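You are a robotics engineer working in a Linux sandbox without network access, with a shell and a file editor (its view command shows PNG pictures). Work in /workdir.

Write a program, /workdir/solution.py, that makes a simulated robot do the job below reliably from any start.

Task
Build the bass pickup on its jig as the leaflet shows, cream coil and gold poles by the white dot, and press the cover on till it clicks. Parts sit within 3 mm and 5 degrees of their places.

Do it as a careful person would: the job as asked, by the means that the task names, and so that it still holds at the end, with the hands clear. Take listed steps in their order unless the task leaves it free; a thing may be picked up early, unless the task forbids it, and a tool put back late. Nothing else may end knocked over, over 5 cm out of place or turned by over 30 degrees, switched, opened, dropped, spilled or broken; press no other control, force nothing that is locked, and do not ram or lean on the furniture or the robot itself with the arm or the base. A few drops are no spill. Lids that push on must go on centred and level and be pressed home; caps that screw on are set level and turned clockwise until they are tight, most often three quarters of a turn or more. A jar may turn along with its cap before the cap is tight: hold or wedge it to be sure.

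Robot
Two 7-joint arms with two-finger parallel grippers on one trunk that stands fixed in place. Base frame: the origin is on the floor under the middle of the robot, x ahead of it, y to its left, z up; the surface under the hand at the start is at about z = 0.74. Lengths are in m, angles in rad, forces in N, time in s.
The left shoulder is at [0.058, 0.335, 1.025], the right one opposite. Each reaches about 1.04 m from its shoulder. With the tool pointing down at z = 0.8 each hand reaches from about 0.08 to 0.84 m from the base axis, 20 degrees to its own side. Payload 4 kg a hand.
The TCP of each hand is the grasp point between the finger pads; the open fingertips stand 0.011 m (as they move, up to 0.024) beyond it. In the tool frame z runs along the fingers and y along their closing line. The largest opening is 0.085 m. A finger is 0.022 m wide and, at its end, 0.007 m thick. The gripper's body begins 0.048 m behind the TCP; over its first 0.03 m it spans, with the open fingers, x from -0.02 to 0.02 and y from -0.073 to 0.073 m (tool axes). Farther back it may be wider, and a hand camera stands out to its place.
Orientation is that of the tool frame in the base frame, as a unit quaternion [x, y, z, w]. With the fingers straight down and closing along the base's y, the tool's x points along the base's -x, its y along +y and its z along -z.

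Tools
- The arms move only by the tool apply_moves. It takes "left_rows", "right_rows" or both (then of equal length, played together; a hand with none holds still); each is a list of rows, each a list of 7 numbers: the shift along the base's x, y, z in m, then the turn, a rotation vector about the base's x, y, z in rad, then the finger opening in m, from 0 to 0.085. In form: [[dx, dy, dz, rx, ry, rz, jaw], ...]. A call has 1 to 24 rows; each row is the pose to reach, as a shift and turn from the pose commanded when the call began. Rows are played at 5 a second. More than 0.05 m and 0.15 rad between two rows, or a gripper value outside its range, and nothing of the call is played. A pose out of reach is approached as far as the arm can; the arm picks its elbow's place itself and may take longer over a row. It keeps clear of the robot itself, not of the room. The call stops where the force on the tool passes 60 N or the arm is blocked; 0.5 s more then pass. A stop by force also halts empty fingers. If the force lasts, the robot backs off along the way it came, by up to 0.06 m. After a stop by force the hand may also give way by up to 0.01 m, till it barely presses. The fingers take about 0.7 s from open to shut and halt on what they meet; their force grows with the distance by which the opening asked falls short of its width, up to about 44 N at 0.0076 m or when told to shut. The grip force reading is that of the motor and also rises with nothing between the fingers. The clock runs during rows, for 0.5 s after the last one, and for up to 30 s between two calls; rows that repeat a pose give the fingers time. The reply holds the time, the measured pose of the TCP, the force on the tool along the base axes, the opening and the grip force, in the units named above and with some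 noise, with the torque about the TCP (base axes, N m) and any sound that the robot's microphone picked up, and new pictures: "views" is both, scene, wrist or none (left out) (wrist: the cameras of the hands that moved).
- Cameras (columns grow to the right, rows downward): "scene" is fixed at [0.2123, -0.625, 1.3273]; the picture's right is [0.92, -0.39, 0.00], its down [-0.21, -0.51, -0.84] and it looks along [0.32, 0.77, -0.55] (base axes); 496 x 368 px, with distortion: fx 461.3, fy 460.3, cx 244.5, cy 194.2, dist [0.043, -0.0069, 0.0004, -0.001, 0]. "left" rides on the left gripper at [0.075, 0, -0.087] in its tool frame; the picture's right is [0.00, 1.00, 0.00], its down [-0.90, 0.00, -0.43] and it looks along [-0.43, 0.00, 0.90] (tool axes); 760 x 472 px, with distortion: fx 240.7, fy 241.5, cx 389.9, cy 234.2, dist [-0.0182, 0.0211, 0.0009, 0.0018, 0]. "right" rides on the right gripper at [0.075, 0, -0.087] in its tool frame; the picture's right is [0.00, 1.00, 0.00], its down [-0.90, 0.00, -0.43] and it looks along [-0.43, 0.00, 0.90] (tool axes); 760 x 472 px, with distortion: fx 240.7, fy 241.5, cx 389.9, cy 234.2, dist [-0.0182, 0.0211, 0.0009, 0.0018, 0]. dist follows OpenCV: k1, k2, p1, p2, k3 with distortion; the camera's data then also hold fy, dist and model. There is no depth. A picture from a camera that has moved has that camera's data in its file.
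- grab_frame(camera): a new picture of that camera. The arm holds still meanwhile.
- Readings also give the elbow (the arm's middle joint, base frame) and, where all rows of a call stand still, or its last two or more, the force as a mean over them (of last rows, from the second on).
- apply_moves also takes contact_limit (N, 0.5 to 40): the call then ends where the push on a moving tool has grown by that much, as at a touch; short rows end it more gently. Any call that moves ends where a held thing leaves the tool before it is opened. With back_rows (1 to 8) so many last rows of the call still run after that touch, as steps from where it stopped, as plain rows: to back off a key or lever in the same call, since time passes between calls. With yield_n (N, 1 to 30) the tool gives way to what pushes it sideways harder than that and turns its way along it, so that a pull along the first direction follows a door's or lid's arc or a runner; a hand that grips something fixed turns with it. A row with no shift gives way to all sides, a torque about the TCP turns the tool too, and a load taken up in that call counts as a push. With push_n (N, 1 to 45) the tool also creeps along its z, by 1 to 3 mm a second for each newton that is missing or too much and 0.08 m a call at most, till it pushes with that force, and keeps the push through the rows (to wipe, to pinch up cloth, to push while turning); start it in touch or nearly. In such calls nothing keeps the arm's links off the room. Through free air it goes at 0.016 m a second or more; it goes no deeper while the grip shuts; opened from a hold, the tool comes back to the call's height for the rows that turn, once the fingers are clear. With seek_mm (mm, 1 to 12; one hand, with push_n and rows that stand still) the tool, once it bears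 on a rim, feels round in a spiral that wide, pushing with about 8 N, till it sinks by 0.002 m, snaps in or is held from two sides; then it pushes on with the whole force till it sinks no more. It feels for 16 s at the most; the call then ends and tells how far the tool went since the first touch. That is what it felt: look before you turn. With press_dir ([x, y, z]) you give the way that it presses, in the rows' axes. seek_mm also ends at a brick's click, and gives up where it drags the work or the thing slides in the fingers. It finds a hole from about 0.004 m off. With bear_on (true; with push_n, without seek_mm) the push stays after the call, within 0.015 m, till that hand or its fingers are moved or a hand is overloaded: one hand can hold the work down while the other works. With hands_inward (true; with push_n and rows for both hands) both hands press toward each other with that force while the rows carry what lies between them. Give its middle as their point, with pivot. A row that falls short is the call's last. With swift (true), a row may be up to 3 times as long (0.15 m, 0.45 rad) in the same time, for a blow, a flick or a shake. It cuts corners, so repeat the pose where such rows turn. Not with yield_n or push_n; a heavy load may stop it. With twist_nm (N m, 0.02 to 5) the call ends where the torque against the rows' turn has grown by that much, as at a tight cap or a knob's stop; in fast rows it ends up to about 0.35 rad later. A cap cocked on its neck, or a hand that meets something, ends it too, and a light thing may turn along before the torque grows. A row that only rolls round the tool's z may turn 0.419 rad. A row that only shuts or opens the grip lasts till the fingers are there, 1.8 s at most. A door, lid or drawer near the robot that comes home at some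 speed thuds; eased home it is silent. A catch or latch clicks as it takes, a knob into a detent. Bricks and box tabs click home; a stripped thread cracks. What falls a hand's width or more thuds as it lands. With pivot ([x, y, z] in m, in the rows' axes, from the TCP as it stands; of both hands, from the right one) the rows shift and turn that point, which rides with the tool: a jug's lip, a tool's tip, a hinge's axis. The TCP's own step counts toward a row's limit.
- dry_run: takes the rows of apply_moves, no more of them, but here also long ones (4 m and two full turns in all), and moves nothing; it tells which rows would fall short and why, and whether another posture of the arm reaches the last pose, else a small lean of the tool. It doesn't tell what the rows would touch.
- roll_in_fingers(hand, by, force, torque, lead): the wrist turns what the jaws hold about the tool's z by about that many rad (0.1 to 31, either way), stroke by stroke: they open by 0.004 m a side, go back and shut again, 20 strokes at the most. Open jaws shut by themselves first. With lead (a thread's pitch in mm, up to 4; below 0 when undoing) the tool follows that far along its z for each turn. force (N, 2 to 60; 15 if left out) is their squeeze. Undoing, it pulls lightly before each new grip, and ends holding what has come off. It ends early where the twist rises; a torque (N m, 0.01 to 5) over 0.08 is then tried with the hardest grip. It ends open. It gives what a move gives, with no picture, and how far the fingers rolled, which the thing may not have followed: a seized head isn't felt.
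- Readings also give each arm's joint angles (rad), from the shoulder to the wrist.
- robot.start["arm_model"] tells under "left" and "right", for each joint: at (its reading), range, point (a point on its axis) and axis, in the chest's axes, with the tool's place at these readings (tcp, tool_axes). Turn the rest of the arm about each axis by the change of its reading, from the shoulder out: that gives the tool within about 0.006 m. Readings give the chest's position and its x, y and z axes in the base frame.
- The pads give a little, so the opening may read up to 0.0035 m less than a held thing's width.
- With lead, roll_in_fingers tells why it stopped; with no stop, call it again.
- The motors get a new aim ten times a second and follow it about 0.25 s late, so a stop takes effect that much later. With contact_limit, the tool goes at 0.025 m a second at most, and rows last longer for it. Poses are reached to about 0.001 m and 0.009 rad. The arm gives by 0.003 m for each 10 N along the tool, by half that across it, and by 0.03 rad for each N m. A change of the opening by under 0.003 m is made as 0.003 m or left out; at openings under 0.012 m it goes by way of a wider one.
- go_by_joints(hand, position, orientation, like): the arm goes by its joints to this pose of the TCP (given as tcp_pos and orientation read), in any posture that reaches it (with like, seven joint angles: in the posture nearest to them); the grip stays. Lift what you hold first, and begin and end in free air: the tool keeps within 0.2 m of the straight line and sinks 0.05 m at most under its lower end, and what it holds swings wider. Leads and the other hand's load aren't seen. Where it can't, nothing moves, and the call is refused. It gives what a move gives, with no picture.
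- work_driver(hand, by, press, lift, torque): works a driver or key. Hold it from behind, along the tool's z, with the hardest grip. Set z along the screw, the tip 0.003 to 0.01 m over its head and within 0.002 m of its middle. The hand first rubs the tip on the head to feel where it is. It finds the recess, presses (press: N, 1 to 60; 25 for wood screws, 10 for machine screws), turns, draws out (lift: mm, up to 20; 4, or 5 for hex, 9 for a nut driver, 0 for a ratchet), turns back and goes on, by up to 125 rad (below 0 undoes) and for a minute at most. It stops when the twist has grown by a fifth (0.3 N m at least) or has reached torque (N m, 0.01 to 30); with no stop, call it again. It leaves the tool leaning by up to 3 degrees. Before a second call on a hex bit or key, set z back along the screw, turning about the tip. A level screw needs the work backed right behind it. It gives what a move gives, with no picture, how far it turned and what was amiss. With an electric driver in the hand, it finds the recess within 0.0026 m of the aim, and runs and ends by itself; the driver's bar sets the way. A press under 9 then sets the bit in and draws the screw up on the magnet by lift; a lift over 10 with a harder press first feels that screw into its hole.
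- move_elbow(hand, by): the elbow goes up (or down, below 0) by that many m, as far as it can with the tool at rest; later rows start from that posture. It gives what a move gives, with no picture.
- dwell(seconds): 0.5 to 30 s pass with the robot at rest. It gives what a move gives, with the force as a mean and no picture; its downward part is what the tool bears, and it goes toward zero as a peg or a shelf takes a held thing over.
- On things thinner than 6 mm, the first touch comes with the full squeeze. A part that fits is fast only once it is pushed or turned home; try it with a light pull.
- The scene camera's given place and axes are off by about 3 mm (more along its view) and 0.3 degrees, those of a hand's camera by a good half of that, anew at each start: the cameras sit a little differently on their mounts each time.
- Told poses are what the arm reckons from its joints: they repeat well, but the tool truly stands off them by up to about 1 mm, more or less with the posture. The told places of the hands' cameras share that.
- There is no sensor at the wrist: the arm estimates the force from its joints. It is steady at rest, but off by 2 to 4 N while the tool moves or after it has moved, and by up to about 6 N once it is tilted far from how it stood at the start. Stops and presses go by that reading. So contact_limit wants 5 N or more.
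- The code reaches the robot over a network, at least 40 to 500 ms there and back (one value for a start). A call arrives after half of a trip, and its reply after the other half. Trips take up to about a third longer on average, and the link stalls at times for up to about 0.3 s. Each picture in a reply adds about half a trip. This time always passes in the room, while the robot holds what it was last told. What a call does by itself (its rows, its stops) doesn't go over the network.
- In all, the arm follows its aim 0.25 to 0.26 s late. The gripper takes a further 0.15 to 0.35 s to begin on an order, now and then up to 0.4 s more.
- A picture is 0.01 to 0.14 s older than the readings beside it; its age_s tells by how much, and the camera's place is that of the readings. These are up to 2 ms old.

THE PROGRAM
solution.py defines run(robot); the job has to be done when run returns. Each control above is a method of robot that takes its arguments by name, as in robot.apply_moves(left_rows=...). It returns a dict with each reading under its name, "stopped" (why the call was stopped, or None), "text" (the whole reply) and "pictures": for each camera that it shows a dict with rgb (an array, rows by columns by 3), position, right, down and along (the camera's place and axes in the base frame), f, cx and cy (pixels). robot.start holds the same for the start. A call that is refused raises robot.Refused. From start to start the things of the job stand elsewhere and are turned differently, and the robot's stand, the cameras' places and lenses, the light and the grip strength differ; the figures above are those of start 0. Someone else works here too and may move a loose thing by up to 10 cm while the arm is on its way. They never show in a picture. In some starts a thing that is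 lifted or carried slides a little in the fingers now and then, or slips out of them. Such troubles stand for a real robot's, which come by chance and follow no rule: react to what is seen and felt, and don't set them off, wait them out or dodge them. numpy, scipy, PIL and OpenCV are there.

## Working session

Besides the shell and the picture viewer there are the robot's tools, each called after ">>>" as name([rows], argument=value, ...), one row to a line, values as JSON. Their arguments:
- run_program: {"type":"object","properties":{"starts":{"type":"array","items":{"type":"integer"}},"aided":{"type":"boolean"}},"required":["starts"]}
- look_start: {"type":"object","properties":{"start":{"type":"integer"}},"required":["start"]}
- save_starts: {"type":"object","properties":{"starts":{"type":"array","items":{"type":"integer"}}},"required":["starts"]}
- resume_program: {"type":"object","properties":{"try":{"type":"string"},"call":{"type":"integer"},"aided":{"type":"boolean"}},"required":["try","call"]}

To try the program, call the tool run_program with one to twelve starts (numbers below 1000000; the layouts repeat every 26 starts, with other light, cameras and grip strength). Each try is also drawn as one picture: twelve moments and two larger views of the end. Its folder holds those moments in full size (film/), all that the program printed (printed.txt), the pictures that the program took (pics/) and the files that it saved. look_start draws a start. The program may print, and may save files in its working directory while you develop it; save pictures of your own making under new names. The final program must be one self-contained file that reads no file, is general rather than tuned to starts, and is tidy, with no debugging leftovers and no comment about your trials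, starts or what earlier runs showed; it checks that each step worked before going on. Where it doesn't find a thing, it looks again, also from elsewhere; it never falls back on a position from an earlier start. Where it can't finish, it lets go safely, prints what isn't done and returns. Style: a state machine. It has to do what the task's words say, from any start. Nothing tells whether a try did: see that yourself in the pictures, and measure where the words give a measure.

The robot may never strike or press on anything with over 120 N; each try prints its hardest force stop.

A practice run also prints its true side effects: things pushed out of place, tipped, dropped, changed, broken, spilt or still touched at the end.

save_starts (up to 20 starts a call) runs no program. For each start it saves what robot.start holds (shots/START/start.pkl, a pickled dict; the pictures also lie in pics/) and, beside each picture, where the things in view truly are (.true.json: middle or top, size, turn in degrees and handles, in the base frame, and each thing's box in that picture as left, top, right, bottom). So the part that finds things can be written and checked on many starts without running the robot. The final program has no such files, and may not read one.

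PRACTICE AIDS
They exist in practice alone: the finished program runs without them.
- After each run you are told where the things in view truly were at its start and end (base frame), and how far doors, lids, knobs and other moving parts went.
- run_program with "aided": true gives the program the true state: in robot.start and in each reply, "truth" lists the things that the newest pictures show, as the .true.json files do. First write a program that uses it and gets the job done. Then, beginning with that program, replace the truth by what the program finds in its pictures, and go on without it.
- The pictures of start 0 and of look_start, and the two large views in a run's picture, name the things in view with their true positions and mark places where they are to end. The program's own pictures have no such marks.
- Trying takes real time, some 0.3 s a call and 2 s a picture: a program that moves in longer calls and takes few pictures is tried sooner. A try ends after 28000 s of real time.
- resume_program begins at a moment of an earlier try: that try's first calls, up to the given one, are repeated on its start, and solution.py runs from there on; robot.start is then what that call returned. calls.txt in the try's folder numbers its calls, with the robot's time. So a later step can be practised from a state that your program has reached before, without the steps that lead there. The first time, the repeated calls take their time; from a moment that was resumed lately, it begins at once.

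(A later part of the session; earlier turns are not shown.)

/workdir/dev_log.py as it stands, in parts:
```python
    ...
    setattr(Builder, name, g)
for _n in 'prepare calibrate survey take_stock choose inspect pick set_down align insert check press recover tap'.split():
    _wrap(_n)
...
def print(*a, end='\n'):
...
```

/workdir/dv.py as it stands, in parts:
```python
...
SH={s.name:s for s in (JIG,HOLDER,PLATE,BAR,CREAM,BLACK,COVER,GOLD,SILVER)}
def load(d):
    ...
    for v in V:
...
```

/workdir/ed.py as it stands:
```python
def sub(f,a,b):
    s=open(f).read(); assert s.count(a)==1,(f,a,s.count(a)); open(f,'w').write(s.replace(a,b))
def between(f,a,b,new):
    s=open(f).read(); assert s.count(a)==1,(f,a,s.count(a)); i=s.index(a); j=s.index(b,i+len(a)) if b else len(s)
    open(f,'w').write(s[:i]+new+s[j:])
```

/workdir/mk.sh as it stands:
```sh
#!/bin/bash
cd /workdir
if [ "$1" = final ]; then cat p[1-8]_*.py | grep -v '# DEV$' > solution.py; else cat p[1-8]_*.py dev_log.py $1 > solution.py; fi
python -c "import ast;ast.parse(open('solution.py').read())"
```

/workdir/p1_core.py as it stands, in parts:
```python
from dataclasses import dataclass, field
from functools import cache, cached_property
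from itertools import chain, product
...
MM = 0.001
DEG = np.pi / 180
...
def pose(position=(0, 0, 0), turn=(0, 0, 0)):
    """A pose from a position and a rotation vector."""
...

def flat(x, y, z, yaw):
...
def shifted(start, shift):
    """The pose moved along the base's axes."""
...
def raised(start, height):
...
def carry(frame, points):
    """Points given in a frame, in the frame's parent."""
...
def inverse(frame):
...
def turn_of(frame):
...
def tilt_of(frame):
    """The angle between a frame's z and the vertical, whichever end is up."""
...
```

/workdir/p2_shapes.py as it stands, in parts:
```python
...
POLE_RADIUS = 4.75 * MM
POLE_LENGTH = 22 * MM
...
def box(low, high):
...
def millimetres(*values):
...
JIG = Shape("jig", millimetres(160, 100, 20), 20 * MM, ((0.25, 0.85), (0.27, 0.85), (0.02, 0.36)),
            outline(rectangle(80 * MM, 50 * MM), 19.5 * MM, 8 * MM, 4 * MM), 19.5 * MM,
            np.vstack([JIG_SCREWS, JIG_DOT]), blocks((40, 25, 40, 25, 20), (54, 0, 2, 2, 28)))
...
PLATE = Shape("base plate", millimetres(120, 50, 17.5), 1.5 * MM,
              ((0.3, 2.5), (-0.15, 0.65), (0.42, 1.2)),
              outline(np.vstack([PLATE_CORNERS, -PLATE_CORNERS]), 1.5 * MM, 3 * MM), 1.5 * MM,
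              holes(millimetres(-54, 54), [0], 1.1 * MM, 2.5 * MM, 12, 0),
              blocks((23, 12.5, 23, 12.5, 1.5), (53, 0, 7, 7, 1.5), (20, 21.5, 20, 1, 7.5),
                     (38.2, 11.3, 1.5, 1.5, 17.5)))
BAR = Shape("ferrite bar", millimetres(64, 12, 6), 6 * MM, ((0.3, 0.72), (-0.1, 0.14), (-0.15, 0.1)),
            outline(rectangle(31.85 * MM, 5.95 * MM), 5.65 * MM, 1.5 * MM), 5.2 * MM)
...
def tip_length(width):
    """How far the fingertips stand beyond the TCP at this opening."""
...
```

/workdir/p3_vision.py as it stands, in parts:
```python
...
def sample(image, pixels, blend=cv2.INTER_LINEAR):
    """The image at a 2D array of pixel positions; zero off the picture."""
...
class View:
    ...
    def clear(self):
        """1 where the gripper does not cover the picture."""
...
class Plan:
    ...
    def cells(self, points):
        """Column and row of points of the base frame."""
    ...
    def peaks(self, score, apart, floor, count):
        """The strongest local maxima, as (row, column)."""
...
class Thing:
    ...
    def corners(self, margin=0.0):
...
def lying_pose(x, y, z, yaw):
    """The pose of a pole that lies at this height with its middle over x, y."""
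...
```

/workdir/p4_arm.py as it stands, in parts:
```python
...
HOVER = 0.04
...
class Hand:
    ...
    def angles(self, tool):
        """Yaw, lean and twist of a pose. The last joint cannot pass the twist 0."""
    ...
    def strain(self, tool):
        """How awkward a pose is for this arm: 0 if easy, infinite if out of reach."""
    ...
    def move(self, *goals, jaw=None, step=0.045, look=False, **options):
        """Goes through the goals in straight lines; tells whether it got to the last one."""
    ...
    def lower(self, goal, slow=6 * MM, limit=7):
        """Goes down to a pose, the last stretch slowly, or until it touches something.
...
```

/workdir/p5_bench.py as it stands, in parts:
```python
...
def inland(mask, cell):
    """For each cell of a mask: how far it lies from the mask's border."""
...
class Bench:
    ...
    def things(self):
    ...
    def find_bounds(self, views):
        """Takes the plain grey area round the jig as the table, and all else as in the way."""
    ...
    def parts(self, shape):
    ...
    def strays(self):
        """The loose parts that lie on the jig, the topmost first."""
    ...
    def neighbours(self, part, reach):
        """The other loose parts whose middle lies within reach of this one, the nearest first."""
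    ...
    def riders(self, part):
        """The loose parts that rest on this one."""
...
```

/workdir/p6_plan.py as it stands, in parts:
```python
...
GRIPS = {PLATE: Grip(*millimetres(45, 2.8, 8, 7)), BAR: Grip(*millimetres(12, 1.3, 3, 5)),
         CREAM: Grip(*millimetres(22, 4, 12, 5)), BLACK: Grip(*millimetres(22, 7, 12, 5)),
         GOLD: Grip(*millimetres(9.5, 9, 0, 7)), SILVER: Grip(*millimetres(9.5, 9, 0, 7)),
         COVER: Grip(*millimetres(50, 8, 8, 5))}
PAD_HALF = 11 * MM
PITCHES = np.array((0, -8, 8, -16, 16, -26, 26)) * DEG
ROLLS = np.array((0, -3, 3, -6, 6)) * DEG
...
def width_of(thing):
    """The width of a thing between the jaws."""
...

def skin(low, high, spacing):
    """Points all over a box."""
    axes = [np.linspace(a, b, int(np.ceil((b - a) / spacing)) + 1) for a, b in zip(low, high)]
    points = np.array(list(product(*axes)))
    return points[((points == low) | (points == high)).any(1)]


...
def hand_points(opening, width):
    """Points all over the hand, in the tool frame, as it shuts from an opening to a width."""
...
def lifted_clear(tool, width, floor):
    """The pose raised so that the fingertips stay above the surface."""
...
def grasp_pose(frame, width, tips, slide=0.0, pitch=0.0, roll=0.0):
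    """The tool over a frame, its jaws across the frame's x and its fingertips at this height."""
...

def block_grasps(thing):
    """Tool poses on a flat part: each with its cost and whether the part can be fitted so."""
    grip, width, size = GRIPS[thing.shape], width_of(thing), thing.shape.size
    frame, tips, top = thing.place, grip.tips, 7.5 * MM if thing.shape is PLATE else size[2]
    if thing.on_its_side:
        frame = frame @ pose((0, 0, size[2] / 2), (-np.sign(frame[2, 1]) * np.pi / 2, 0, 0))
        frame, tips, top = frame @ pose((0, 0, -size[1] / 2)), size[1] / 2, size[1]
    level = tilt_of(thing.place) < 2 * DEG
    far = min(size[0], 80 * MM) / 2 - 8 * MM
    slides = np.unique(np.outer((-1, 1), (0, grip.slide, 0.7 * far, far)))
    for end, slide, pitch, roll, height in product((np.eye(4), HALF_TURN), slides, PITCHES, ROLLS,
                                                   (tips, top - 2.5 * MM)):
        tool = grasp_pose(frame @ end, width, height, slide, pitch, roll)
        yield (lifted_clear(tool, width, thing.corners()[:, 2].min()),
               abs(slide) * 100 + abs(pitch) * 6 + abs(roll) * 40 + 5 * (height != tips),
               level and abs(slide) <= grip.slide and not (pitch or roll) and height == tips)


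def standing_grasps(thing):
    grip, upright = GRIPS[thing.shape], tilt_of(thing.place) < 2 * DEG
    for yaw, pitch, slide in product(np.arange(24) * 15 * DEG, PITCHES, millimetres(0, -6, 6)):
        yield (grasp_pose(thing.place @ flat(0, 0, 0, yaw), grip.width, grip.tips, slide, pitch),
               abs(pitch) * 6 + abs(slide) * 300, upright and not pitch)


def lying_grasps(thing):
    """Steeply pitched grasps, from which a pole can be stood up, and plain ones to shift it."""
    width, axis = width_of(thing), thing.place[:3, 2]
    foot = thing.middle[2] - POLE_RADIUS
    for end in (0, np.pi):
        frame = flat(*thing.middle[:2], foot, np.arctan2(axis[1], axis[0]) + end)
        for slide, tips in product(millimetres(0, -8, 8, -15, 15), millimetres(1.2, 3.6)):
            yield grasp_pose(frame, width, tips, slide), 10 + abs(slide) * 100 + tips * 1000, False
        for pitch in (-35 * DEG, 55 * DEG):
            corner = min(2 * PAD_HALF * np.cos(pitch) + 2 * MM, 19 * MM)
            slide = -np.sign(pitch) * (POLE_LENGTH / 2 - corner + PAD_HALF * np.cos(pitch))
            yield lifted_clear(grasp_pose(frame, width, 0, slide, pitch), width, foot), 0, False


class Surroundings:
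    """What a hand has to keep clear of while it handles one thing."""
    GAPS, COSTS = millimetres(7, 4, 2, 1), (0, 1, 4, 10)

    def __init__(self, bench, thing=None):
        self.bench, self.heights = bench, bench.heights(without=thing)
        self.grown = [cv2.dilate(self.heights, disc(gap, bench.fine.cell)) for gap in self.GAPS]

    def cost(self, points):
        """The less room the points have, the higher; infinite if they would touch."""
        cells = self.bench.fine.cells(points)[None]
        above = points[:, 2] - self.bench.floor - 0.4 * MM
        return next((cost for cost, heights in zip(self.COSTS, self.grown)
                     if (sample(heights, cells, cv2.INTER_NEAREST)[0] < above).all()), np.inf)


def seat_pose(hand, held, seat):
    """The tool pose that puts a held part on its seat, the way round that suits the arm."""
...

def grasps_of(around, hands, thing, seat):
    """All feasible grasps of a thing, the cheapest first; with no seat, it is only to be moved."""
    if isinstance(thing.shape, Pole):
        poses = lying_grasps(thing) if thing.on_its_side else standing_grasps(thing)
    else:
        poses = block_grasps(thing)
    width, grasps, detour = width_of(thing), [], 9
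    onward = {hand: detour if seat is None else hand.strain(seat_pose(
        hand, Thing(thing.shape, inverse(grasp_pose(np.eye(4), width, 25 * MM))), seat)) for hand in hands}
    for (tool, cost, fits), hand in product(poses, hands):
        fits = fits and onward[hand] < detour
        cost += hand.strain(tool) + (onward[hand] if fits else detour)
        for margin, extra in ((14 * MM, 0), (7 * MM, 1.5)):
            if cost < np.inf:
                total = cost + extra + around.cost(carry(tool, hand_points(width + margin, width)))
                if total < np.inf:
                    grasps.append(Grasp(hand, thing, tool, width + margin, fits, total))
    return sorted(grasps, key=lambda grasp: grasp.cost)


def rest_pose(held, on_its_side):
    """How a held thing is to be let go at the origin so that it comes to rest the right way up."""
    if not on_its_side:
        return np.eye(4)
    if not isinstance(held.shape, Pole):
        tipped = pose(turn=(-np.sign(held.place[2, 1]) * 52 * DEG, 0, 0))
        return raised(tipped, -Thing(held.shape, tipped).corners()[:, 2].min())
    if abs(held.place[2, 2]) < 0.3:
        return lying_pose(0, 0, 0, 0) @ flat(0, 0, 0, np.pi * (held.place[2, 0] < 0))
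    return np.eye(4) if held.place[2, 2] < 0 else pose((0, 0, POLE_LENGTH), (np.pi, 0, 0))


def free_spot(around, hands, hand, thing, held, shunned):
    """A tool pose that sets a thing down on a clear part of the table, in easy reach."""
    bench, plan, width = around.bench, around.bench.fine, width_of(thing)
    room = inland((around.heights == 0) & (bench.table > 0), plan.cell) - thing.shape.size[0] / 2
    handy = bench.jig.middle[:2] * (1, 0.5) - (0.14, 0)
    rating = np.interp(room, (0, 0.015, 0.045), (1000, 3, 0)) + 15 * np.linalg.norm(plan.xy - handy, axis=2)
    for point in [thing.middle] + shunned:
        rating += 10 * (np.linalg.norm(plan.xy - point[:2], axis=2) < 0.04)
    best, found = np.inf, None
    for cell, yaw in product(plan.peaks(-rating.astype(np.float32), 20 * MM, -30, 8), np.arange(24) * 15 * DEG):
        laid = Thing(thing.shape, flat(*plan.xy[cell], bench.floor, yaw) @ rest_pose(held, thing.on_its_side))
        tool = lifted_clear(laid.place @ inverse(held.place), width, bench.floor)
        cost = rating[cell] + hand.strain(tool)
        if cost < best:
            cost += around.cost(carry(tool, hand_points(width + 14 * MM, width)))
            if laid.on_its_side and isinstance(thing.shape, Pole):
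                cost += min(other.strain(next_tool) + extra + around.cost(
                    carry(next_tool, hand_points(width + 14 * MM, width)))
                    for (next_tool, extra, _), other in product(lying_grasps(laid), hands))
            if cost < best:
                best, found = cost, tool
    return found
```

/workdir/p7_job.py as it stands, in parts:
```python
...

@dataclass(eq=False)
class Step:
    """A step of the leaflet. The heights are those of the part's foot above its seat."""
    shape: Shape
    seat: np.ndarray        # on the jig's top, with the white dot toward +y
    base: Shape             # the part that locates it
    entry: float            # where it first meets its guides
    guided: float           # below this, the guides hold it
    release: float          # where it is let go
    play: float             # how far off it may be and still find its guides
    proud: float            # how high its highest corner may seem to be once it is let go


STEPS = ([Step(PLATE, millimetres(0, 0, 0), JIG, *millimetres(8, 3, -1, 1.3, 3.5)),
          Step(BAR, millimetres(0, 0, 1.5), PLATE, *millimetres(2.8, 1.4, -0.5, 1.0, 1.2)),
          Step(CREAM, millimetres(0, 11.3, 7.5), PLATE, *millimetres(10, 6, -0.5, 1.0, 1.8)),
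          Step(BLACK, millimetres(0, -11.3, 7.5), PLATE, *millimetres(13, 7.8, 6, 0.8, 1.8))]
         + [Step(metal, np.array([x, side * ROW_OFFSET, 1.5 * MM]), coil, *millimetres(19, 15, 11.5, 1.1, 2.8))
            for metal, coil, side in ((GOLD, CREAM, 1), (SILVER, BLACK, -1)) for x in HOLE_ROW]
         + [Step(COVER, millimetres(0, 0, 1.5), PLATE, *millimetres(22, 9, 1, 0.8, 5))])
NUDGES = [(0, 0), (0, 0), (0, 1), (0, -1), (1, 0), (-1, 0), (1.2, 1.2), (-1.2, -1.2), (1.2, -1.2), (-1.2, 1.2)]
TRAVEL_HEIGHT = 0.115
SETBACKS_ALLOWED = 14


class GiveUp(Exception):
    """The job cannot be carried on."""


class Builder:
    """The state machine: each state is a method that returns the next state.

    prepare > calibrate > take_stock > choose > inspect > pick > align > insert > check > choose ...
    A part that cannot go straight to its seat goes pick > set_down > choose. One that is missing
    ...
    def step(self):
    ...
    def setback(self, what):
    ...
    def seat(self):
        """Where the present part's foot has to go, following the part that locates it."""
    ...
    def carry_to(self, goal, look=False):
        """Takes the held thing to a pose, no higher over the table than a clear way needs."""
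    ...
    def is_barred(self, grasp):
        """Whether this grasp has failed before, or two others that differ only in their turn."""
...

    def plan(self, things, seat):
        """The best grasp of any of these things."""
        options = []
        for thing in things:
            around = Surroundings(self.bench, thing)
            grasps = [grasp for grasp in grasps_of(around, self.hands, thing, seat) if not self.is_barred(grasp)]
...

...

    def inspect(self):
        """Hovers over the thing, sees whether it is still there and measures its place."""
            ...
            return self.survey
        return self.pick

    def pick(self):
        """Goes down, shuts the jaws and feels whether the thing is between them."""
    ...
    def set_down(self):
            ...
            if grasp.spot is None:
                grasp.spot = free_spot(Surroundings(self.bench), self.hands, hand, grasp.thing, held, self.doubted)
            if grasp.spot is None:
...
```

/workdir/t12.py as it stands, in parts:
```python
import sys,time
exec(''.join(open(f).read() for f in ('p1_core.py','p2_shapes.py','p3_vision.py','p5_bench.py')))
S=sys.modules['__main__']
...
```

View /workdir/v/a.png

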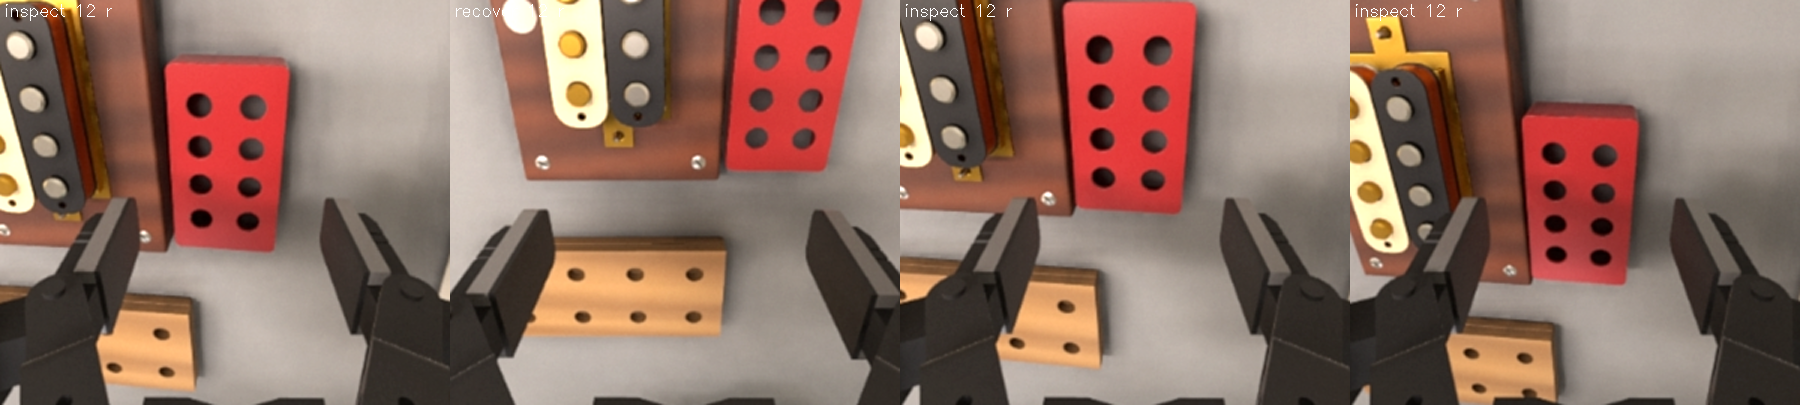

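```bash
cd /workdir && cat > e2.py <<'E'
from ed import *
f='p6_plan.py'
between(f,'@dataclass\nclass Grasp:','def skin(','''@dataclass
class Grasp:
    """A way to take a thing, and where to set it down if it cannot go straight to the jig.

    With a width of 0, the shut fingers press on the thing and slide it to that spot."""
    hand: Hand
    thing: Thing
    tool: np.ndarray
    width: float
    opening: float
    fits: bool
    cost: float
    spot: np.ndarray = None

    def above(self, height):
        """The pose from which the open fingers slide onto the thing."""
        across = self.tool[:3, 1]
        up = (0, 0, 1) - across * across[2]
        return shifted(self.tool, up * height / up[2])


def in_jaws(thing, tool):
    """The thing in the tool frame once the jaws have centred and squared it."""
    place, half = inverse(tool) @ thing.place, pose((0, 0, thing.shape.size[2] / 2))
    if isinstance(thing.shape, Pole):
        place = place @ flat(0, 0, 0, np.arctan2(-place[1, 0], place[1, 1]))
    across = place[:3, np.argmax(abs(place[1, :3]))]
    squaring, _ = Rotation.align_vectors([(0, np.sign(across[1]), 0)], [across])
    middle = (place @ half)[:3, 3] * (1, 0, 1)
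    return Thing(thing.shape, pose(middle, squaring.as_rotvec()) @ pose(turn=turn_of(place)) @ inverse(half))


''')
between(f,'def block_grasps(thing):','class Surroundings:','''def block_grasps(thing):
    """Tool poses on a flat part, each with the width, the cost and whether it can be fitted so."""
    grip, size = GRIPS[thing.shape], thing.shape.size
    frame, width, tips, top = thing.place, grip.width, grip.tips, 7.5 * MM if thing.shape is PLATE else size[2]
    if thing.on_its_side:
        frame = frame @ pose((0, 0, size[2] / 2), (-np.sign(frame[2, 1]) * np.pi / 2, 0, 0))
        frame, width, tips, top = frame @ pose((0, 0, -size[1] / 2)), size[2], size[1] / 2, size[1]
    level, surface = tilt_of(thing.place) < 2 * DEG, thing.corners()[:, 2].min()
    far = min(size[0], 80 * MM) / 2 - 8 * MM
    ways = [(0, width, (0, grip.slide, 0.7 * far, far))]
    ways += [(np.pi / 2, size[0], millimetres(0, 4, 8))] * (thing.shape is BAR)
    for yaw, width, slides in ways:
        tip = tip_length(width)
        pad_ends = box((-PAD_HALF, -width / 2, tip), (PAD_HALF, width / 2, tip))
        for end, slide, pitch, roll, height in product((0, np.pi), np.unique(np.outer((-1, 1), slides)),
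                                                       PITCHES, ROLLS, (tips, top - 2.5 * MM)):
            tool = grasp_pose(frame @ flat(0, 0, 0, yaw + end), width, height, slide, pitch, roll)
            tool = lifted_clear(tool, width, surface)
            if carry(inverse(frame) @ tool, pad_ends)[:, 2].reshape(2, -1).min(0).max() < top - 2 * MM:
                yield (tool, width, abs(slide) * 100 + abs(pitch) * 6 + abs(roll) * 40 + 5 * (height != tips) + yaw,
                       level and abs(slide) <= grip.slide and not (pitch or roll or yaw) and height == tips)


def standing_grasps(thing):
    grip, upright = GRIPS[thing.shape], tilt_of(thing.place) < 2 * DEG
    for yaw, pitch, slide in product(np.arange(24) * 15 * DEG, PITCHES, millimetres(0, -6, 6, -9, 9)):
        yield (grasp_pose(thing.place @ flat(0, 0, 0, yaw), grip.width, grip.tips, slide, pitch), grip.width,
               abs(pitch) * 6 + abs(slide) * 300, upright and not pitch and abs(slide) < 7 * MM)


def lying_grasps(thing):
    """Steeply pitched grasps, from which a pole can be stood up, and plain ones to shift it."""
    width, axis = 2 * POLE_RADIUS, thing.place[:3, 2]
    foot = thing.middle[2] - POLE_RADIUS
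    for end in (0, np.pi):
        frame = flat(*thing.middle[:2], foot, np.arctan2(axis[1], axis[0]) + end)
        for tips in millimetres(1.2, 3.6):
            for slide in millimetres(0, -8, 8, -15, 15):
                yield grasp_pose(frame, width, tips, slide), width, 10 + abs(slide) * 100 + tips * 1000, False
            for slide in millimetres(0, -5, 5, -8.5, 8.5):
                yield (grasp_pose(frame @ flat(0, 0, 0, np.pi / 2), POLE_LENGTH, tips, slide), POLE_LENGTH,
                       11 + abs(slide) * 100 + tips * 1000, False)
        for pitch in (-35 * DEG, 55 * DEG):
            corner = min(2 * PAD_HALF * np.cos(pitch) + 2 * MM, 19 * MM)
            slide = -np.sign(pitch) * (POLE_LENGTH / 2 - corner + PAD_HALF * np.cos(pitch))
            yield lifted_clear(grasp_pose(frame, width, 0, slide, pitch), width, foot), width, 0, False


''')
between(f,'    width, grasps, detour = width_of(thing), [], 9','def rest_pose(','''    grasps, detour = [], 9
    plain = Thing(thing.shape, inverse(grasp_pose(np.eye(4), 0, 25 * MM)))
    onward = {hand: detour if seat is None else hand.strain(seat_pose(hand, plain, seat)) for hand in hands}
    for (tool, width, cost, fits), hand in product(poses, hands):
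        fits = fits and onward[hand] < detour
        cost += hand.strain(tool) + (onward[hand] if fits else detour)
        for margin, extra in ((14 * MM, 0), (7 * MM, 1.5)):
            if cost < np.inf:
                total = cost + extra + around.cost(carry(tool, hand_points(width + margin, width)))
                if total < np.inf:
                    grasps.append(Grasp(hand, thing, tool, width, width + margin, fits, total))
    return sorted(grasps, key=lambda grasp: grasp.cost)


def drags_of(around, hands, thing):
    """All feasible ways to slide a flat block to where the fingers get round it, the cheapest first."""
    if isinstance(thing.shape, Pole) or tilt_of(thing.place) > 5 * DEG:
        return []
    bench, grip, drags = around.bench, GRIPS[thing.shape], []
    rim, rise = carry(thing.place, thing.shape.rim[:, :3]), thing.place[2, 3] - bench.floor
    room = inland((around.heights < rise + MM) & (bench.table > 0), bench.fine.cell)
    fingers = carry(grasp_pose(thing.place, grip.width, grip.tips), hand_points(grip.width + 14 * MM, grip.width))
    for heading, length in product(np.arange(12) * 30 * DEG, millimetres(8, 16, 26, 40)):
        shift = length * np.array([np.cos(heading), np.sin(heading), 0])
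        way = np.linspace(0, 1, 6)[:, None, None] * shift
        gaps = sample(room, bench.fine.cells(rim + way)).mean(1)
        borne = sample(around.heights, bench.fine.cells(thing.middle + way * 1.2)).min() > rise - 3 * MM
        if not borne or (sample(room, bench.fine.cells(rim + way[1:])) == 0).any():
            continue
        cost = around.cost(fingers + shift) + 100 * (length - gaps[-1] + gaps[0])
        for hand, yaw, slide in product(hands, np.arange(4) * np.pi / 2, millimetres(0, -7, 7)):
            tool = grasp_pose(thing.place @ flat(0, 0, 0, yaw), 0, thing.shape.face, slide)
            total = cost + abs(slide) * 100 + hand.strain(tool) + max(
                around.cost(carry(end, hand_points(0, 0))) for end in (tool, shifted(tool, shift)))
            if total < np.inf:
                drags.append(Grasp(hand, thing, tool, 0, 0, False, total, shifted(tool, shift)))
    return sorted(drags, key=lambda drag: drag.cost)


''')
sub(f,'''        return lying_pose(0, 0, 0, 0) @ flat(0, 0, 0, np.pi * (held.place[2, 0] < 0))''',
 '''        return lying_pose(0, 0, 0, 0) @ flat(0, 0, 0, -np.arctan2(held.place[2, 1], held.place[2, 0]))''')
between(f,'def free_spot(',None,'''def free_spot(around, hands, grasp, held, shunned):
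    """A tool pose that sets a thing down on a clear part of the table, in easy reach."""
    bench, plan, thing = around.bench, around.bench.fine, grasp.thing
    room = inland((around.heights == 0) & (bench.table > 0), plan.cell) - thing.shape.size[0] / 2
    handy = bench.jig.middle[:2] * (1, 0.5) - (0.14, 0)
    rating = np.interp(room, (0, 0.015, 0.045), (1000, 3, 0)) + 15 * np.linalg.norm(plan.xy - handy, axis=2)
    for point in [thing.middle] + shunned:
        rating += 10 * (np.linalg.norm(plan.xy - point[:2], axis=2) < 0.04)

    def trouble(hand, tool, width):
        return hand.strain(tool) + around.cost(carry(tool, hand_points(width + 14 * MM, width)))

    best, found = np.inf, None
    for cell, yaw in product(plan.peaks(-rating.astype(np.float32), 20 * MM, -30, 8), np.arange(24) * 15 * DEG):
        laid = Thing(thing.shape, flat(*plan.xy[cell], bench.floor, yaw) @ rest_pose(held, thing.on_its_side))
        tool = lifted_clear(laid.place @ inverse(held.place), grasp.width, bench.floor)
        cost = rating[cell] + trouble(grasp.hand, tool, grasp.width)
        if cost < best and laid.on_its_side and isinstance(thing.shape, Pole):
            cost += min(trouble(hand, next_tool, width) + extra
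                        for (next_tool, width, extra, _), hand in product(lying_grasps(laid), hands))
        if cost < best:
            best, found = cost, tool
    return found
''')
f='p7_job.py'
between(f,'    def plan(self, things, seat):','    def inspect(self):','''    def plan(self, things, ways, limit=np.inf):
        """The best of the ways(surroundings, hands, thing) to get at any of these things."""
        options = []
        for thing in things:
            around = Surroundings(self.bench, thing)
            grasps = [grasp for grasp in ways(around, self.hands, thing)
                      if grasp.cost < limit and not self.is_barred(grasp)]
            options += [(grasp, around) for grasp in grasps[:12]]
        for grasp, around in sorted(options, key=lambda option: option[0].cost):
            if not grasp.fits and grasp.spot is None:
                grasp.spot = free_spot(around, self.hands, grasp, in_jaws(grasp.thing, grasp.tool), self.doubted)
            if grasp.fits or grasp.spot is not None:
                return grasp
        return None

    def choose(self):
        """Picks the next thing to take: the step's part, or else whatever is in its way."""
        bench = self.bench
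        needed = bench.strays() or bench.parts(self.step.shape)
        free = [thing for thing in needed if not bench.riders(thing)]
        direct = grasps_of if bench.strays() else partial(grasps_of, seat=self.seat())
        choices = [(free, direct, EASY_COST), (free, drags_of, EASY_COST), (free, direct)]
        choices += [([other], grasps_of) for thing in needed
                    for other in bench.riders(thing) + bench.neighbours(thing, 0.05)]
        grasp = next(filter(None, (self.plan(*choice) for choice in choices + [(needed, drags_of)])), None)
        if grasp is None:
            self.setback("cannot be got at" if needed else "not in sight")
            return self.survey
        self.grasp, self.views, self.scans = grasp, [], 0
        return self.inspect

''')
sub(f,'''        return self.pick

    def pick(self):''','''        return self.pick if grasp.width else self.drag

    def drag(self):
        """Presses the shut fingers on a block that they cannot get round, and slides it clear."""
        grasp, hand, thing = self.grasp, self.hand, self.grasp.thing
        self.setback("has to be slid into the open")
        self.barred.append((hand, grasp.tool))
        hand.lower(raised(grasp.tool, -2 * MM), slow=0.01)
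        start = hand.tool
        hand.move(shifted(hand.aim, (grasp.spot - grasp.tool)[:3, 3] * (1, 1, 0)), step=4 * MM, push_n=8)
        hand.aim = hand.tool
        thing.place = shifted(thing.place, (hand.tool - start)[:3, 3] * (1, 1, 0))
        self.rise(hand, hand.aim[2, 3] + HOVER)
        return self.choose

    def pick(self):''')
sub(f,'free_spot(Surroundings(self.bench), self.hands, hand, grasp.thing, held, self.doubted)','free_spot(Surroundings(self.bench), self.hands, grasp, held, self.doubted)')
sub(f,'SETBACKS_ALLOWED = 14\n','SETBACKS_ALLOWED = 14\nEASY_COST = 17\n')
sub('p6_plan.py','def grasps_of(around, hands, thing, seat):','def grasps_of(around, hands, thing, seat=None):')
sub('p1_core.py','import cache, cached_property','import cache, cached_property, partial')
sub('dev_log.py','recover tap','recover tap drag')
E
python e2.py; grep -n width_of p*.py; cat > t24.py <<'E'
from dv import *
# replan from the state of a view
d=sys.argv[1]; V=load(d); i=int(sys.argv[2]); m=V[i].meta
class H(Hand):
    def __init__(s,name): s.name=name; s.side=1 if name=='left' else -1; s.shoulder=np.array([.058,.335*s.side,1.025]); s.bias=np.zeros(3)
import pickle
st=pickle.load(open('shots/0/start.pkl','rb'))
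class R: start=st
B=Builder(R); b=B.bench; b.floor=m['floor']; b.jig=Thing(JIG,m['jig'][1]); b.built=[Thing(SH[a],p) for a,p in m['built']]; b.loose=[Thing(SH[a],p) for a,p in m['loose']]
b.find_bounds([v for v in V[:i] if v.tag in('prepare','survey')][-12:])
t=time.time(); r=B.choose(); k=B.grasp
print(r.__name__,round(time.time()-t,1))
if k: y,l,tw=k.hand.angles(k.tool); print(k.thing.shape.name,np.round(k.thing.middle*1e3),k.hand.name,'w',k.width,k.opening,'tool',np.round(k.tool[:3,3]*1e3),round(y/DEG),np.round(l/DEG),k.fits,round(k.cost,1),None if k.spot is None else np.round(k.spot[:3,3]*1e3))
E
python t24.py 018_start2 212; python t24.py 018_start2 270;  python t24.py 018_start6 70; python t24.py 018_start2 63; python t24.py 018_start2 113; python t24.py 018_start2 178
```

```text
inspect 0.4
cover [670. -43. 750.] right w 0 0 tool [670. -43. 785.] -92 [0. 0.] False 0.5 [686. -43. 785.]
inspect 0.4
cover [663. -42. 750.] right w 0 0 tool [663. -42. 785.] -90 [-0.  0.] False 0.4 [689. -42. 785.]
inspect 0.6
ferrite bar [549.  37. 764.] left w 0.064 0.078 tool [544.  37. 780.] 183 [ 2. -0.] False 11.4 [424.  96. 759.]
inspect 0.6
ferrite bar [652.  68. 743.] left w 0.012 0.026000000000000002 tool [667.  61. 765.] 156 [ 0. -0.] False 11.2 [444. -23. 765.]
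inspect 1.1
black coil [619.  92. 746.] left w 0.022 0.028999999999999998 tool [620.  94. 771.] 171 [-1. -6.] False 19.1 [448.  -7. 771.]
inspect 0.2
silver pole [610. -12. 785.] left w 0.0095 0.0235 tool [597.  -1. 804.] 140 [ 42. -35.] False 9.1 [429. -12. 768.]
```

```bash
cd /workdir && cat > inj_at.py <<'E'

_align = Builder.align
_SETS = [[(0, -77, 0), (1, -39, 0), (2, 63, 10), (3, -38, 0), (4, 32, 10), (8, 0, 20), (12, 0, 30)],
         [(0, 0, 20), (1, 12, 0), (2, 0, 0), (3, 5, 15), (5, -13, 3), (9, 57, 0), (12, 20, 0)]]
_todo = []
def _al(self):
    if not _todo:
        _todo.extend([None] + _SETS[int(round(self.bench.jig.middle[1] * 20 - 0.7)) % 2])
    k = len(self.bench.built)
    for item in _todo[1:]:
        if item[0] == k:
            _todo.remove(item); hand = self.hand
            seat = self.seat().copy(); seat[:2, 3] = self.bench.jig.middle[:2] + millimetres(*item[1:])
            self.carry_to(raised(seat_pose(hand, self.held, seat), max(self.step.entry + 7 * MM, 0.018)))
            print('inject drop at', item)
            j = hand.jaw
            hand.move(jaw=hand.width + 0.012)
            hand.move(jaw=j)
            break
    return _align(self)
Builder.align = _al
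E
./mk.sh inj_at.py; grep -A16 '== 3' lst.txt | grep holder; grep -A16 '== 6' lst.txt | grep holder; for n in 16 18 19 20; do grep -A18 "== $n" lst.txt | grep holder; done
cat > lg3.sh <<'E'
cut -c1-${W:-170} runs/$1/log.txt | grep -v '^fallen\|^inspect\|^goldn\|^pick short\|^free\|^insert (0, 0)\|^set down short\|slipped out\|bias' | sed 's/  stock.*cov[^ ]*/  stock/; s/ [gs][oi]l\[[0-9,-]*,751\]//g; s/\[-\?0\. \+-\?0\.\]//' | uniq
E
```

```text
    pole holder [0.623, -0.13, 0.747] [0.144, 0.072, 0.015] 0.0 0 [0.74, 0.755]
    pole holder [0.573, -0.13, 0.747] [0.144, 0.072, 0.015] 0.0 0 [0.74, 0.755]
    pole holder [0.573, -0.13, 0.747] [0.144, 0.072, 0.015] 0.0 0 [0.74, 0.755]
    pole holder [0.623, -0.18, 0.747] [0.144, 0.072, 0.015] 0.0 0 [0.74, 0.755]
    pole holder [0.573, -0.18, 0.747] [0.144, 0.072, 0.015] 0.0 0 [0.74, 0.755]
    pole holder [0.573, -0.18, 0.747] [0.144, 0.072, 0.015] 0.0 0 [0.74, 0.755]
```

>>> run_program(starts=[16,19], aided=true)

```text
start 16: the program did not end by itself; ended at 861 s after 259 calls; force stops 0; side effects: none; picture: runs/019_start16/film.png
truly, at the start (base frame, m): brass base plate middle [0.394, 0.066, 0.749], turned 55.0 degrees; ferrite bar middle [0.501, 0.009, 0.743], turned -60.0 degrees; cream coil middle [0.548, 0.319, 0.746], turned -42.0 degrees; black coil middle [0.699, 0.139, 0.746], turned -129.0 degrees; gold pole piece middle [0.502, 0.206, 0.751], turned 25.0 degrees; gold pole piece middle [0.673, -0.211, 0.751], turned -172.0 degrees; gold pole piece middle [0.482, 0.134, 0.751], turned -128.0 degrees; gold pole piece middle [0.824, -0.155, 0.751], turned -147.0 degrees; silver pole piece middle [0.582, 0.167, 0.751], turned -159.0 degrees; silver pole piece middle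 [0.444, -0.155, 0.751], turned -160.0 degrees; silver pole piece middle [0.53, 0.172, 0.751], turned 163.0 degrees; silver pole piece middle [0.712, 0.07, 0.751], turned -170.0 degrees; pickup cover middle [0.699, -0.084, 0.751], turned -86.0 degrees; pole holder middle [0.573, -0.13, 0.747], turned 0.0 degrees; switch tip middle [0.521, -0.5, 0.806], turned -90.0 degrees; pickup leaflet middle [0.85, 0.098, 0.873], turned -91.0 degrees
truly, at the end (base frame, m): brass base plate middle [0.589, 0.035, 0.769], turned 90.0 degrees; cream coil middle [0.577, 0.035, 0.774], turned -90.0 degrees; black coil middle [0.549, 0.036, 0.766], turned -97.0 degrees; gold pole piece middle [0.502, 0.206, 0.751], turned 25.0 degrees; gold pole piece middle [0.673, -0.211, 0.751], turned -172.0 degrees; gold pole piece middle [0.482, 0.134, 0.751], turned -128.0 degrees; gold pole piece middle [0.824, -0.155, 0.751], turned -147.0 degrees; silver pole piece middle [0.582, 0.167, 0.751], turned -159.0 degrees; silver pole piece middle [0.444, -0.155, 0.751], turned -160.0 degrees; silver pole piece middle [0.53, 0.172, 0.751], turned 163.0 degrees; silver pole piece middle [0.712, 0.07, 0.751], turned -170.0 degrees; pickup cover middle [0.699, -0.084, 0.751], turned -86.0 degrees; pole holder middle [0.573, -0.13, 0.747], turned 0.0 degrees; new panel middle [0.529, -0.555, 0.784], turned -82.0 degrees; guitar body middle [0.622, -0.469, 0.774], turned -90.0 degrees; black knob middle [0.537, -0.608, 0.805], turned -90.0 degrees

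start 19: the program ran to its end; ended at 882 s after 203 calls; force stops 0; side effects: none; picture: runs/019_start19/film.png
truly, at the start (base frame, m): brass base plate middle [0.709, 0.029, 0.749], turned -49.0 degrees; ferrite bar middle [0.747, -0.086, 0.743], turned -114.0 degrees; cream coil middle [0.514, 0.185, 0.746], turned -69.0 degrees; black coil middle [0.643, 0.224, 0.746], turned -15.0 degrees; gold pole piece middle [0.43, -0.183, 0.751], turned 49.0 degrees; gold pole piece middle [0.473, -0.138, 0.751], turned 108.0 degrees; gold pole piece middle [0.386, -0.057, 0.751], turned -74.0 degrees; gold pole piece middle [0.588, -0.106, 0.751], turned 131.0 degrees; silver pole piece middle [0.432, 0.019, 0.751], turned 142.0 degrees; silver pole piece middle [0.424, -0.238, 0.751], turned 35.0 degrees; silver pole piece middle [0.531, -0.005, 0.751], turned 11.0 degrees; silver pole piece middle [0.662, -0.058, 0.751], turned 179.0 degrees; pickup cover middle [0.705, -0.229, 0.751], turned -69.0 degrees; pole holder middle [0.573, -0.18, 0.747], turned 0.0 degrees; switch tip middle [0.521, -0.549, 0.806], turned -90.0 degrees; knurled nut middle [0.521, -0.549, 0.791], turned -90.0 degrees
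truly, at the end (base frame, m): brass base plate middle [0.588, -0.015, 0.769], turned -90.0 degrees; ferrite bar middle [0.6, -0.015, 0.767], turned -90.0 degrees; cream coil middle [0.514, 0.185, 0.746], turned -69.0 degrees; black coil middle [0.643, 0.224, 0.746], turned -15.0 degrees; gold pole piece middle [0.43, -0.183, 0.751], turned 49.0 degrees; gold pole piece middle [0.473, -0.138, 0.751], turned 108.0 degrees; gold pole piece middle [0.386, -0.057, 0.751], turned -74.0 degrees; gold pole piece middle [0.588, -0.106, 0.751], turned 131.0 degrees; silver pole piece middle [0.432, 0.019, 0.751], turned 142.0 degrees; silver pole piece middle [0.424, -0.238, 0.751], turned 35.0 degrees; silver pole piece middle [0.533, -0.007, 0.751], turned 34.0 degrees; pickup cover middle [0.705, -0.229, 0.751], turned -69.0 degrees; black knob middle [0.528, -0.599, 0.805], turned -90.0 degrees; knurled nut middle [0.528, -0.599, 0.791], turned -90.0 degrees; new panel middle [0.529, -0.605, 0.784], turned -82.0 degrees; black knob middle [0.537, -0.658, 0.805], turned -90.0 degrees
Stopped (cannot be got at). Not done: ferrite bar, cream coil, black coil, gold pole, gold pole, gold pole, gold pole, silver pole, silver pole, silve | setbacks: 19
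```

```bash
cd /workdir && bash lg3.sh 019_start16 | head -70; cat runs/019_start16/printed.txt | tail -20; tail -3 runs/019_start16/calls.txt; bash lg3.sh 019_start19 | head -32
```

```text
  stock bas[395,66,749] cre[548,319,747] bla[699,139,747] fer[501,9,743] sil[712,70
== [0] v20 t=66.2 base plate [395.  66. 749.] left twist 94 lean  open 59 fits True cost 0.3 
inject drop at (0, -77, 0)
seated [1.2 0.3 8.1] [0.5 2.2 0.6] 0.0
base plate: is not on its seat
  stock bas[510,35,749] cre[548,319,747] bla[699,139,747] fer[744,-79,743] sil[712,
== [0] v39 t=119.9 base plate [510.  35. 749.] left twist 125 lean  open 0 fits False cost 0.6 [484.  35. 766.]
base plate: has to be slid into the open
   ! drag left False []
== [0] v40 t=153.4 base plate [487.  35. 749.] left twist 127 lean  open 59 fits True cost 0.4 
seated [ 0.1 -0.3  1.1] [-0.7  0.5  0. ] 0.89
== [1] v44 t=172.9 ferrite bar [744. -79. 743.] right twist 204 lean [16. -0.] open 78 fits False cost 14.6 [448.  20. 762.]
ferrite bar: the fingers did not get it
  stock cre[548,319,747] bla[699,139,747] fer[481,7,743] sil[444,
== [1] v60 t=212.8 ferrite bar [481.   7. 743.] left twist 157 lean  open 26 fits True cost 0.5 
inject drop at (1, -39, 0)
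seated [ 0.6 -0.  20.3] [-0.   1.   0.6] 0.0
ferrite bar: is not on its seat
  stock cre[548,319,747] bla[699,139,747] fer[547,36,763]/1 sil[7
== [1] v79 t=266.8 ferrite bar [547.  36. 763.] left twist 211 lean [-1. -0.] open 78 fits False cost 11.4 [449.  21. 759.]
seated [ 0.1 -0.3  1.3] [-0.4  0.8  0. ] 0.88
== [1] v82 t=310.5 ferrite bar [448.  17. 743.] left twist 204 lean  open 26 fits True cost 0.6 
seated [-0.2 -0.4  0. ] [ 0.8 -0.  -0.3] 0.92
== [2] v86 t=333.6 cream coil [548. 319. 747.] left twist 140 lean [ 0. -0.] open 36 fits True cost 0.4 
inject drop at (2, 63, 10)
seated [ 1.1  0.4 20.6] [-3.2  2.3  0.8] 0.0
cream coil: is not on its seat
  stock cre[653,44,747] bla[699,139,747] gol[824,
== [2] v105 t=377.2 cream coil [653.  44. 747.] left twist 203 lean [ 0. -0.] open 0 fits False cost 2.5 [686.  44. 777.]
cream coil: has to be slid into the open
   ! drag left False []
== [2] v106 t=404.3 cream coil [680.  43. 747.] left twist 111 lean  open 36 fits True cost 0.9 
seated [-0.2 -0.3  0.3] [0.  0.3 0.1] 0.97
== [3] v110 t=427.2 black coil [699. 139. 747.] left twist 68 lean  open 36 fits True cost 0.8 
inject drop at (3, -38, 0)
seated [ 0.2 -1.2 18.7] [-0.6  0.5  0. ] 0.0
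black coil: is not on its seat
  stock bla[549,35,767]/2 gol[82
black coil: cannot be got at
  stock bla[549,35,767]/2 sil[53
black coil: cannot be got at
  stock bla[549,35,767]/2 sil[
black coil: cannot be got at
  stock bla[549,35,767]/2 sil[44
black coil: cannot be got at
  stock bla[271,533,762]/43 sil
black coil: cannot be got at
  stock bla[271,533,762]/43 sil
black coil: cannot be got at
  stock bla[549,35,767]/2 sil[4
black coil: cannot be got at
  stock bla[549,35,767]/2 sil[
black coil: cannot be got at
  stock bla[549,35,767]/2 sil[4
black coil: cannot be got at
  stock bla[549,35,766]/1 sil[58
black coil: cannot be got at
257 856.7 s apply_moves
258 858.5 s apply_moves
259 860.4 s apply_moves
  stock bas[709,29,749] cre[513,185,747] bla[643,225,747] fer[746,-86,743] gol[58
== [0] v20 t=67.7 base plate [709.  29. 749.] left twist 156 lean  open 59 fits True cost 3.1 
inject drop at (0, 0, 20)
seated [ 1.6 -0.2  4.1] [-0.5 -4.9  0.1] 0.34
base plate: is not on its seat
  stock cre[514,185,747] bla[643,224,747] fer[747,-86,743] bas[588,5,774]/4 sil[5
== [0] v39 t=124.0 base plate [588.   5. 774.] right twist 121 lean [-0.  4.] open 59 fits False cost 9.3 [410. 126. 765.]
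   ! set_down right False ['stopped in row 7 (right hand): the held thing left the tool; the commanded pose is now the measured one']
  stock cre[514,186,747] bla[643,225,747] fer[747,-86,743] bas[510,42,759]/26 sil
== [0] v55 t=174.9 base plate [510.  42. 759.] left twist 120 lean [23. -4.] open 59 fits False cost 11.1 [324.  37. 765.]
   ! set_down left False ['stopped in row 6 (left hand): the held thing left the tool; the commanded pose is now the measured one']
  stock bas[322,36,749] cre[514,185,747] bla[643,225,747] fer[747,-86,743] sil[53
== [0] v71 t=243.8 base plate [322.  36. 749.] left twist 124 lean  open 59 fits True cost 0.3 
seated [-0.3 -0.3  0.9] [-0.3  0.2  0.1] 0.86
== [1] v75 t=280.8 ferrite bar [747. -86. 743.] right twist 131 lean [3. 7.] open 26 fits False cost 10.8 [464. -56. 767.]
== [1] v76 t=305.1 ferrite bar [464. -53. 743.] right twist 124 lean [ 0. -0.] open 26 fits True cost 0.4 
inject drop at (1, 12, 0)
seated [0.6 1.4 0.5] [ 0.4 -0.1  0.3] 0.0
ferrite bar: is not on its seat
  stock cre[514,185,747] bla[642,225,747] fer[601,-15,765] sil[
ferrite bar: cannot be got at
  stock cre[514,185,747] bla[643,224,747] fer[601,-15,764]/3 si
ferrite bar: cannot be got at
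  stock cre[514,185,747] bla[643,224,747] fer[601,-15,764]/3 si
ferrite bar: cannot be got at
  stock cre[514,185,747] bla[643,224,747] fer[601,-15,764]/3 si
ferrite bar: cannot be got at
  stock cre[514,185,747] bla[643,224,747] fer[601,-15,764]/3 si
ferrite bar: cannot be got at
  stock cre[514,185,747] bla[643,224,747] fer[601,-15,764]/3 gol[
ferrite bar: cannot be got at
  stock cre[514,185,747] bla[643,224,747] fer[601,-15,764]/3 gol[
```

```bash
cd /workdir && ls runs/019_start16 | head; free -g | head -2; cat /sys/fs/cgroup/memory.max 2>/dev/null; python - <<'E'
import pickle,numpy as np
np.set_printoptions(suppress=True,precision=1)
M=pickle.load(open('runs/019_start16/moves.pkl','rb'))
for m in M:
    if m['tag']=='drag': print(m['time'],m['tool'][:3,3]*1e3,m['goal'][:3,3]*1e3,m['width'],m['force'],(m['stopped'] or '')[:60])
print()
M=pickle.load(open('runs/019_start19/moves.pkl','rb'))
for m in M:
    if m['tag'] in('pick','set_down') and m['step']==0: print(m['tag'],m['time'],m['tool'][:3,3]*1e3,m['goal'][:3,3]*1e3,m['width'],m['force'],(m['stopped'] or '')[:60])
E
grep -B3 -A3 'left the tool' runs/014_start0/log.txt runs/017_start15/log.txt | cut -c1-220 | head -50
```

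```text
calls.txt
film
film.png
log.txt
moves.pkl
pics
printed.txt
solution.py
views.pkl
               total        used        free      shared  buff/cache   available
Mem:               3           0           3           0           0           3
149.5 [511.   35.4 770.9] [510.6  36.  763.8] 0.0 [-2.5 -0.2  1. ] stopped in row 15 (left hand): the force on the tool changed
151.5 [487.   34.4 770.7] [484.1  35.3 770.9] 0.0 [4.8 1.2 5.6] 
152.5 [483.3  34.6 805. ] [487.   34.4 810.7] 0.0 [-1.2  0.  -0.7] 
153.4 [483.3  34.7 811.2] [483.3  34.6 810.7] 0.0 [-0.1  0.9 -1.9] 
400.4 [660.  43. 777.] [659.9  43.1 775.3] 0.0 [0.3 1.9 3.1] 
402.4 [686.8  42.6 777.1] [685.6  43.7 775.3] 0.0 [-1.4 -1.3  8.8] 
403.3 [684.5  43.7 807.9] [686.8  42.6 817.1] 0.0 [-0.6 -0.5 -2.4] 
404.3 [685.2  43.6 819.9] [684.5  43.7 817.1] 0.0 [ 1.  -1.5 -0.7] 

pick 86.2 [704.3  35.  795.4] [703.8  35.4 794.6] 0.0592 [ 1.7  0.8 -0.2] 
pick 88.9 [704.   35.2 764.3] [703.8  35.4 764.6] 0.0592 [ 2.1  1.1 -0.7] 
pick 90.8 [704.   35.2 764.5] [703.8  35.4 764.6] 0.0453 [2.1 1.8 2.3] 
pick 93.4 [588.7  12.8 802.8] [588.   13.2 802.5] 0.0453 [ 1.1  0.4 -0.8] 
pick 94.9 [588.6  12.8 802.6] [588.2  13.  802.6] 0.0573 [1.2 0.5 0.2] 
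pick 96.3 [588.6  12.8 802.6] [588.2  13.  802.6] 0.0384 [1.2 0.4 0.2] 
pick 147.4 [588.7   3.4 819.6] [588.8   3.5 819.3] 0.0592 [-0.5  0.8  1.8] 
pick 150.2 [588.6   3.4 789.3] [588.6   3.5 789.3] 0.0592 [ 0.  -0.5  1.5] 
pick 152.4 [588.4   3.2 789.2] [588.6   3.5 789.3] 0.0453 [ 0.2 -0.5  1.6] 
set_down 154.4 [477.1  80.5 802.7] [410.  126.  786.6] 0.0381 [-0.2  1.   0.3] stopped in row 7 (right hand): the held thing left the tool;
pick 213.7 [491.3  46.1 803.2] [491.9  45.6 803.5] 0.0592 [ 2.7  2.5 -0.8] 
pick 216.5 [504.8  43.5 773.4] [504.7  43.3 773.5] 0.0592 [ 1.9  1.5 -0.3] 
pick 218.5 [504.7  43.4 773.9] [504.7  43.3 773.5] 0.0453 [ 2.6  1.4 -0.1] 
set_down 221.1 [324.2  36.9 786.4] [324.   37.  786.7] 0.0453 [ 1.5  0.6 -1.4] 
set_down 223.2 [324.3  36.6 770.9] [324.   37.  761.7] 0.0375 [ 0.1  1.4 -1.3] stopped in row 6 (left hand): the held thing left the tool; 
pick 261.9 [322.5  37.6 794.2] [322.7  37.1 794.6] 0.0592 [ 0.2  1.5 -0.4] 
pick 264.6 [322.4  37.  764.8] [322.7  37.1 764.6] 0.0592 [ 1.4  1.6 -0.5] 
pick 266.9 [322.4  37.1 764.8] [322.7  37.1 764.6] 0.0453 [ 1.   1.5 -0.4] 
runs/014_start0/log.txt-inspect [ 0.3 -0.4 -0. ] 0.93
runs/014_start0/log.txt-pick short -0.3 width 0.0451
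runs/014_start0/log.txt-free [ 0.1  0.2 -0.2] 0.87 held [ 0.1  0.2 -0. ] [-0.  0.  0.] 0.86
runs/014_start0/log.txt:   ! insert left False ['stopped in row 6 (left hand): the held thing left the tool; the commanded pose is now the measured one']
runs/014_start0/log.txt-insert (0, 0) 6.7 [ 0.4 -1. ]
runs/014_start0/log.txt-base plate: slipped out of the fingers
runs/014_start0/log.txt-seated [ 0.2 -0.1  0.7] [-0.7  0.5  0.6] 0.88
runs/014_start0/log.txt-== [1] v24 t=93.0 ferrite bar [404.  71. 743.] left twist 130 lean [-0.  0.] open 26 fits True cost 0.3 
runs/014_start0/log.txt-inspect [ 0.6 -0.8  0. ] 0.84
runs/014_start0/log.txt-pick short 0.0 width 0.0118
runs/014_start0/log.txt:   ! align left False ['stopped in row 6 (left hand): the held thing left the tool; the commanded pose is now the measured one']
runs/014_start0/log.txt-ferrite bar: slipped out of the fingers
runs/014_start0/log.txt-  stock pol[574,-129,747] cov[711,-57,750] cre[606,269,746] bla[712,117,746] fer[445,62,743] gol[492,6,751] gol[526,172,751] gol[398,-52,751] gol[687,-167,751] sil[464,68,751] sil[470,-202,751] si
runs/014_start0/log.txt-== [1] v40 t=119.8 ferrite bar [445.  62. 743.] left twist 140 lean [ 0. -0.] open 26 fits False cost 11.5 [382.   6. 765.]
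--
runs/017_start15/log.txt-== [12] v70 t=390.2 cover [767. -11. 751.] left twist 114 lean [  3. -26.] open 64 fits False cost 13.9 [495.  52. 767.]
runs/017_start15/log.txt-inspect [-0.8  0.9 -0. ] 0.96
runs/017_start15/log.txt-pick short 0.1 width 0.0499
runs/017_start15/log.txt:   ! set_down left False ['stopped in row 5 (left hand): the held thing left the tool; the commanded pose is now the measured one']
runs/017_start15/log.txt-set down short inf
runs/017_start15/log.txt-cover: slipped out of the fingers
runs/017_start15/log.txt-seated [ 0.7  0.1 -0.8] [-0.9 -1.1 -0. ] 0.7
```

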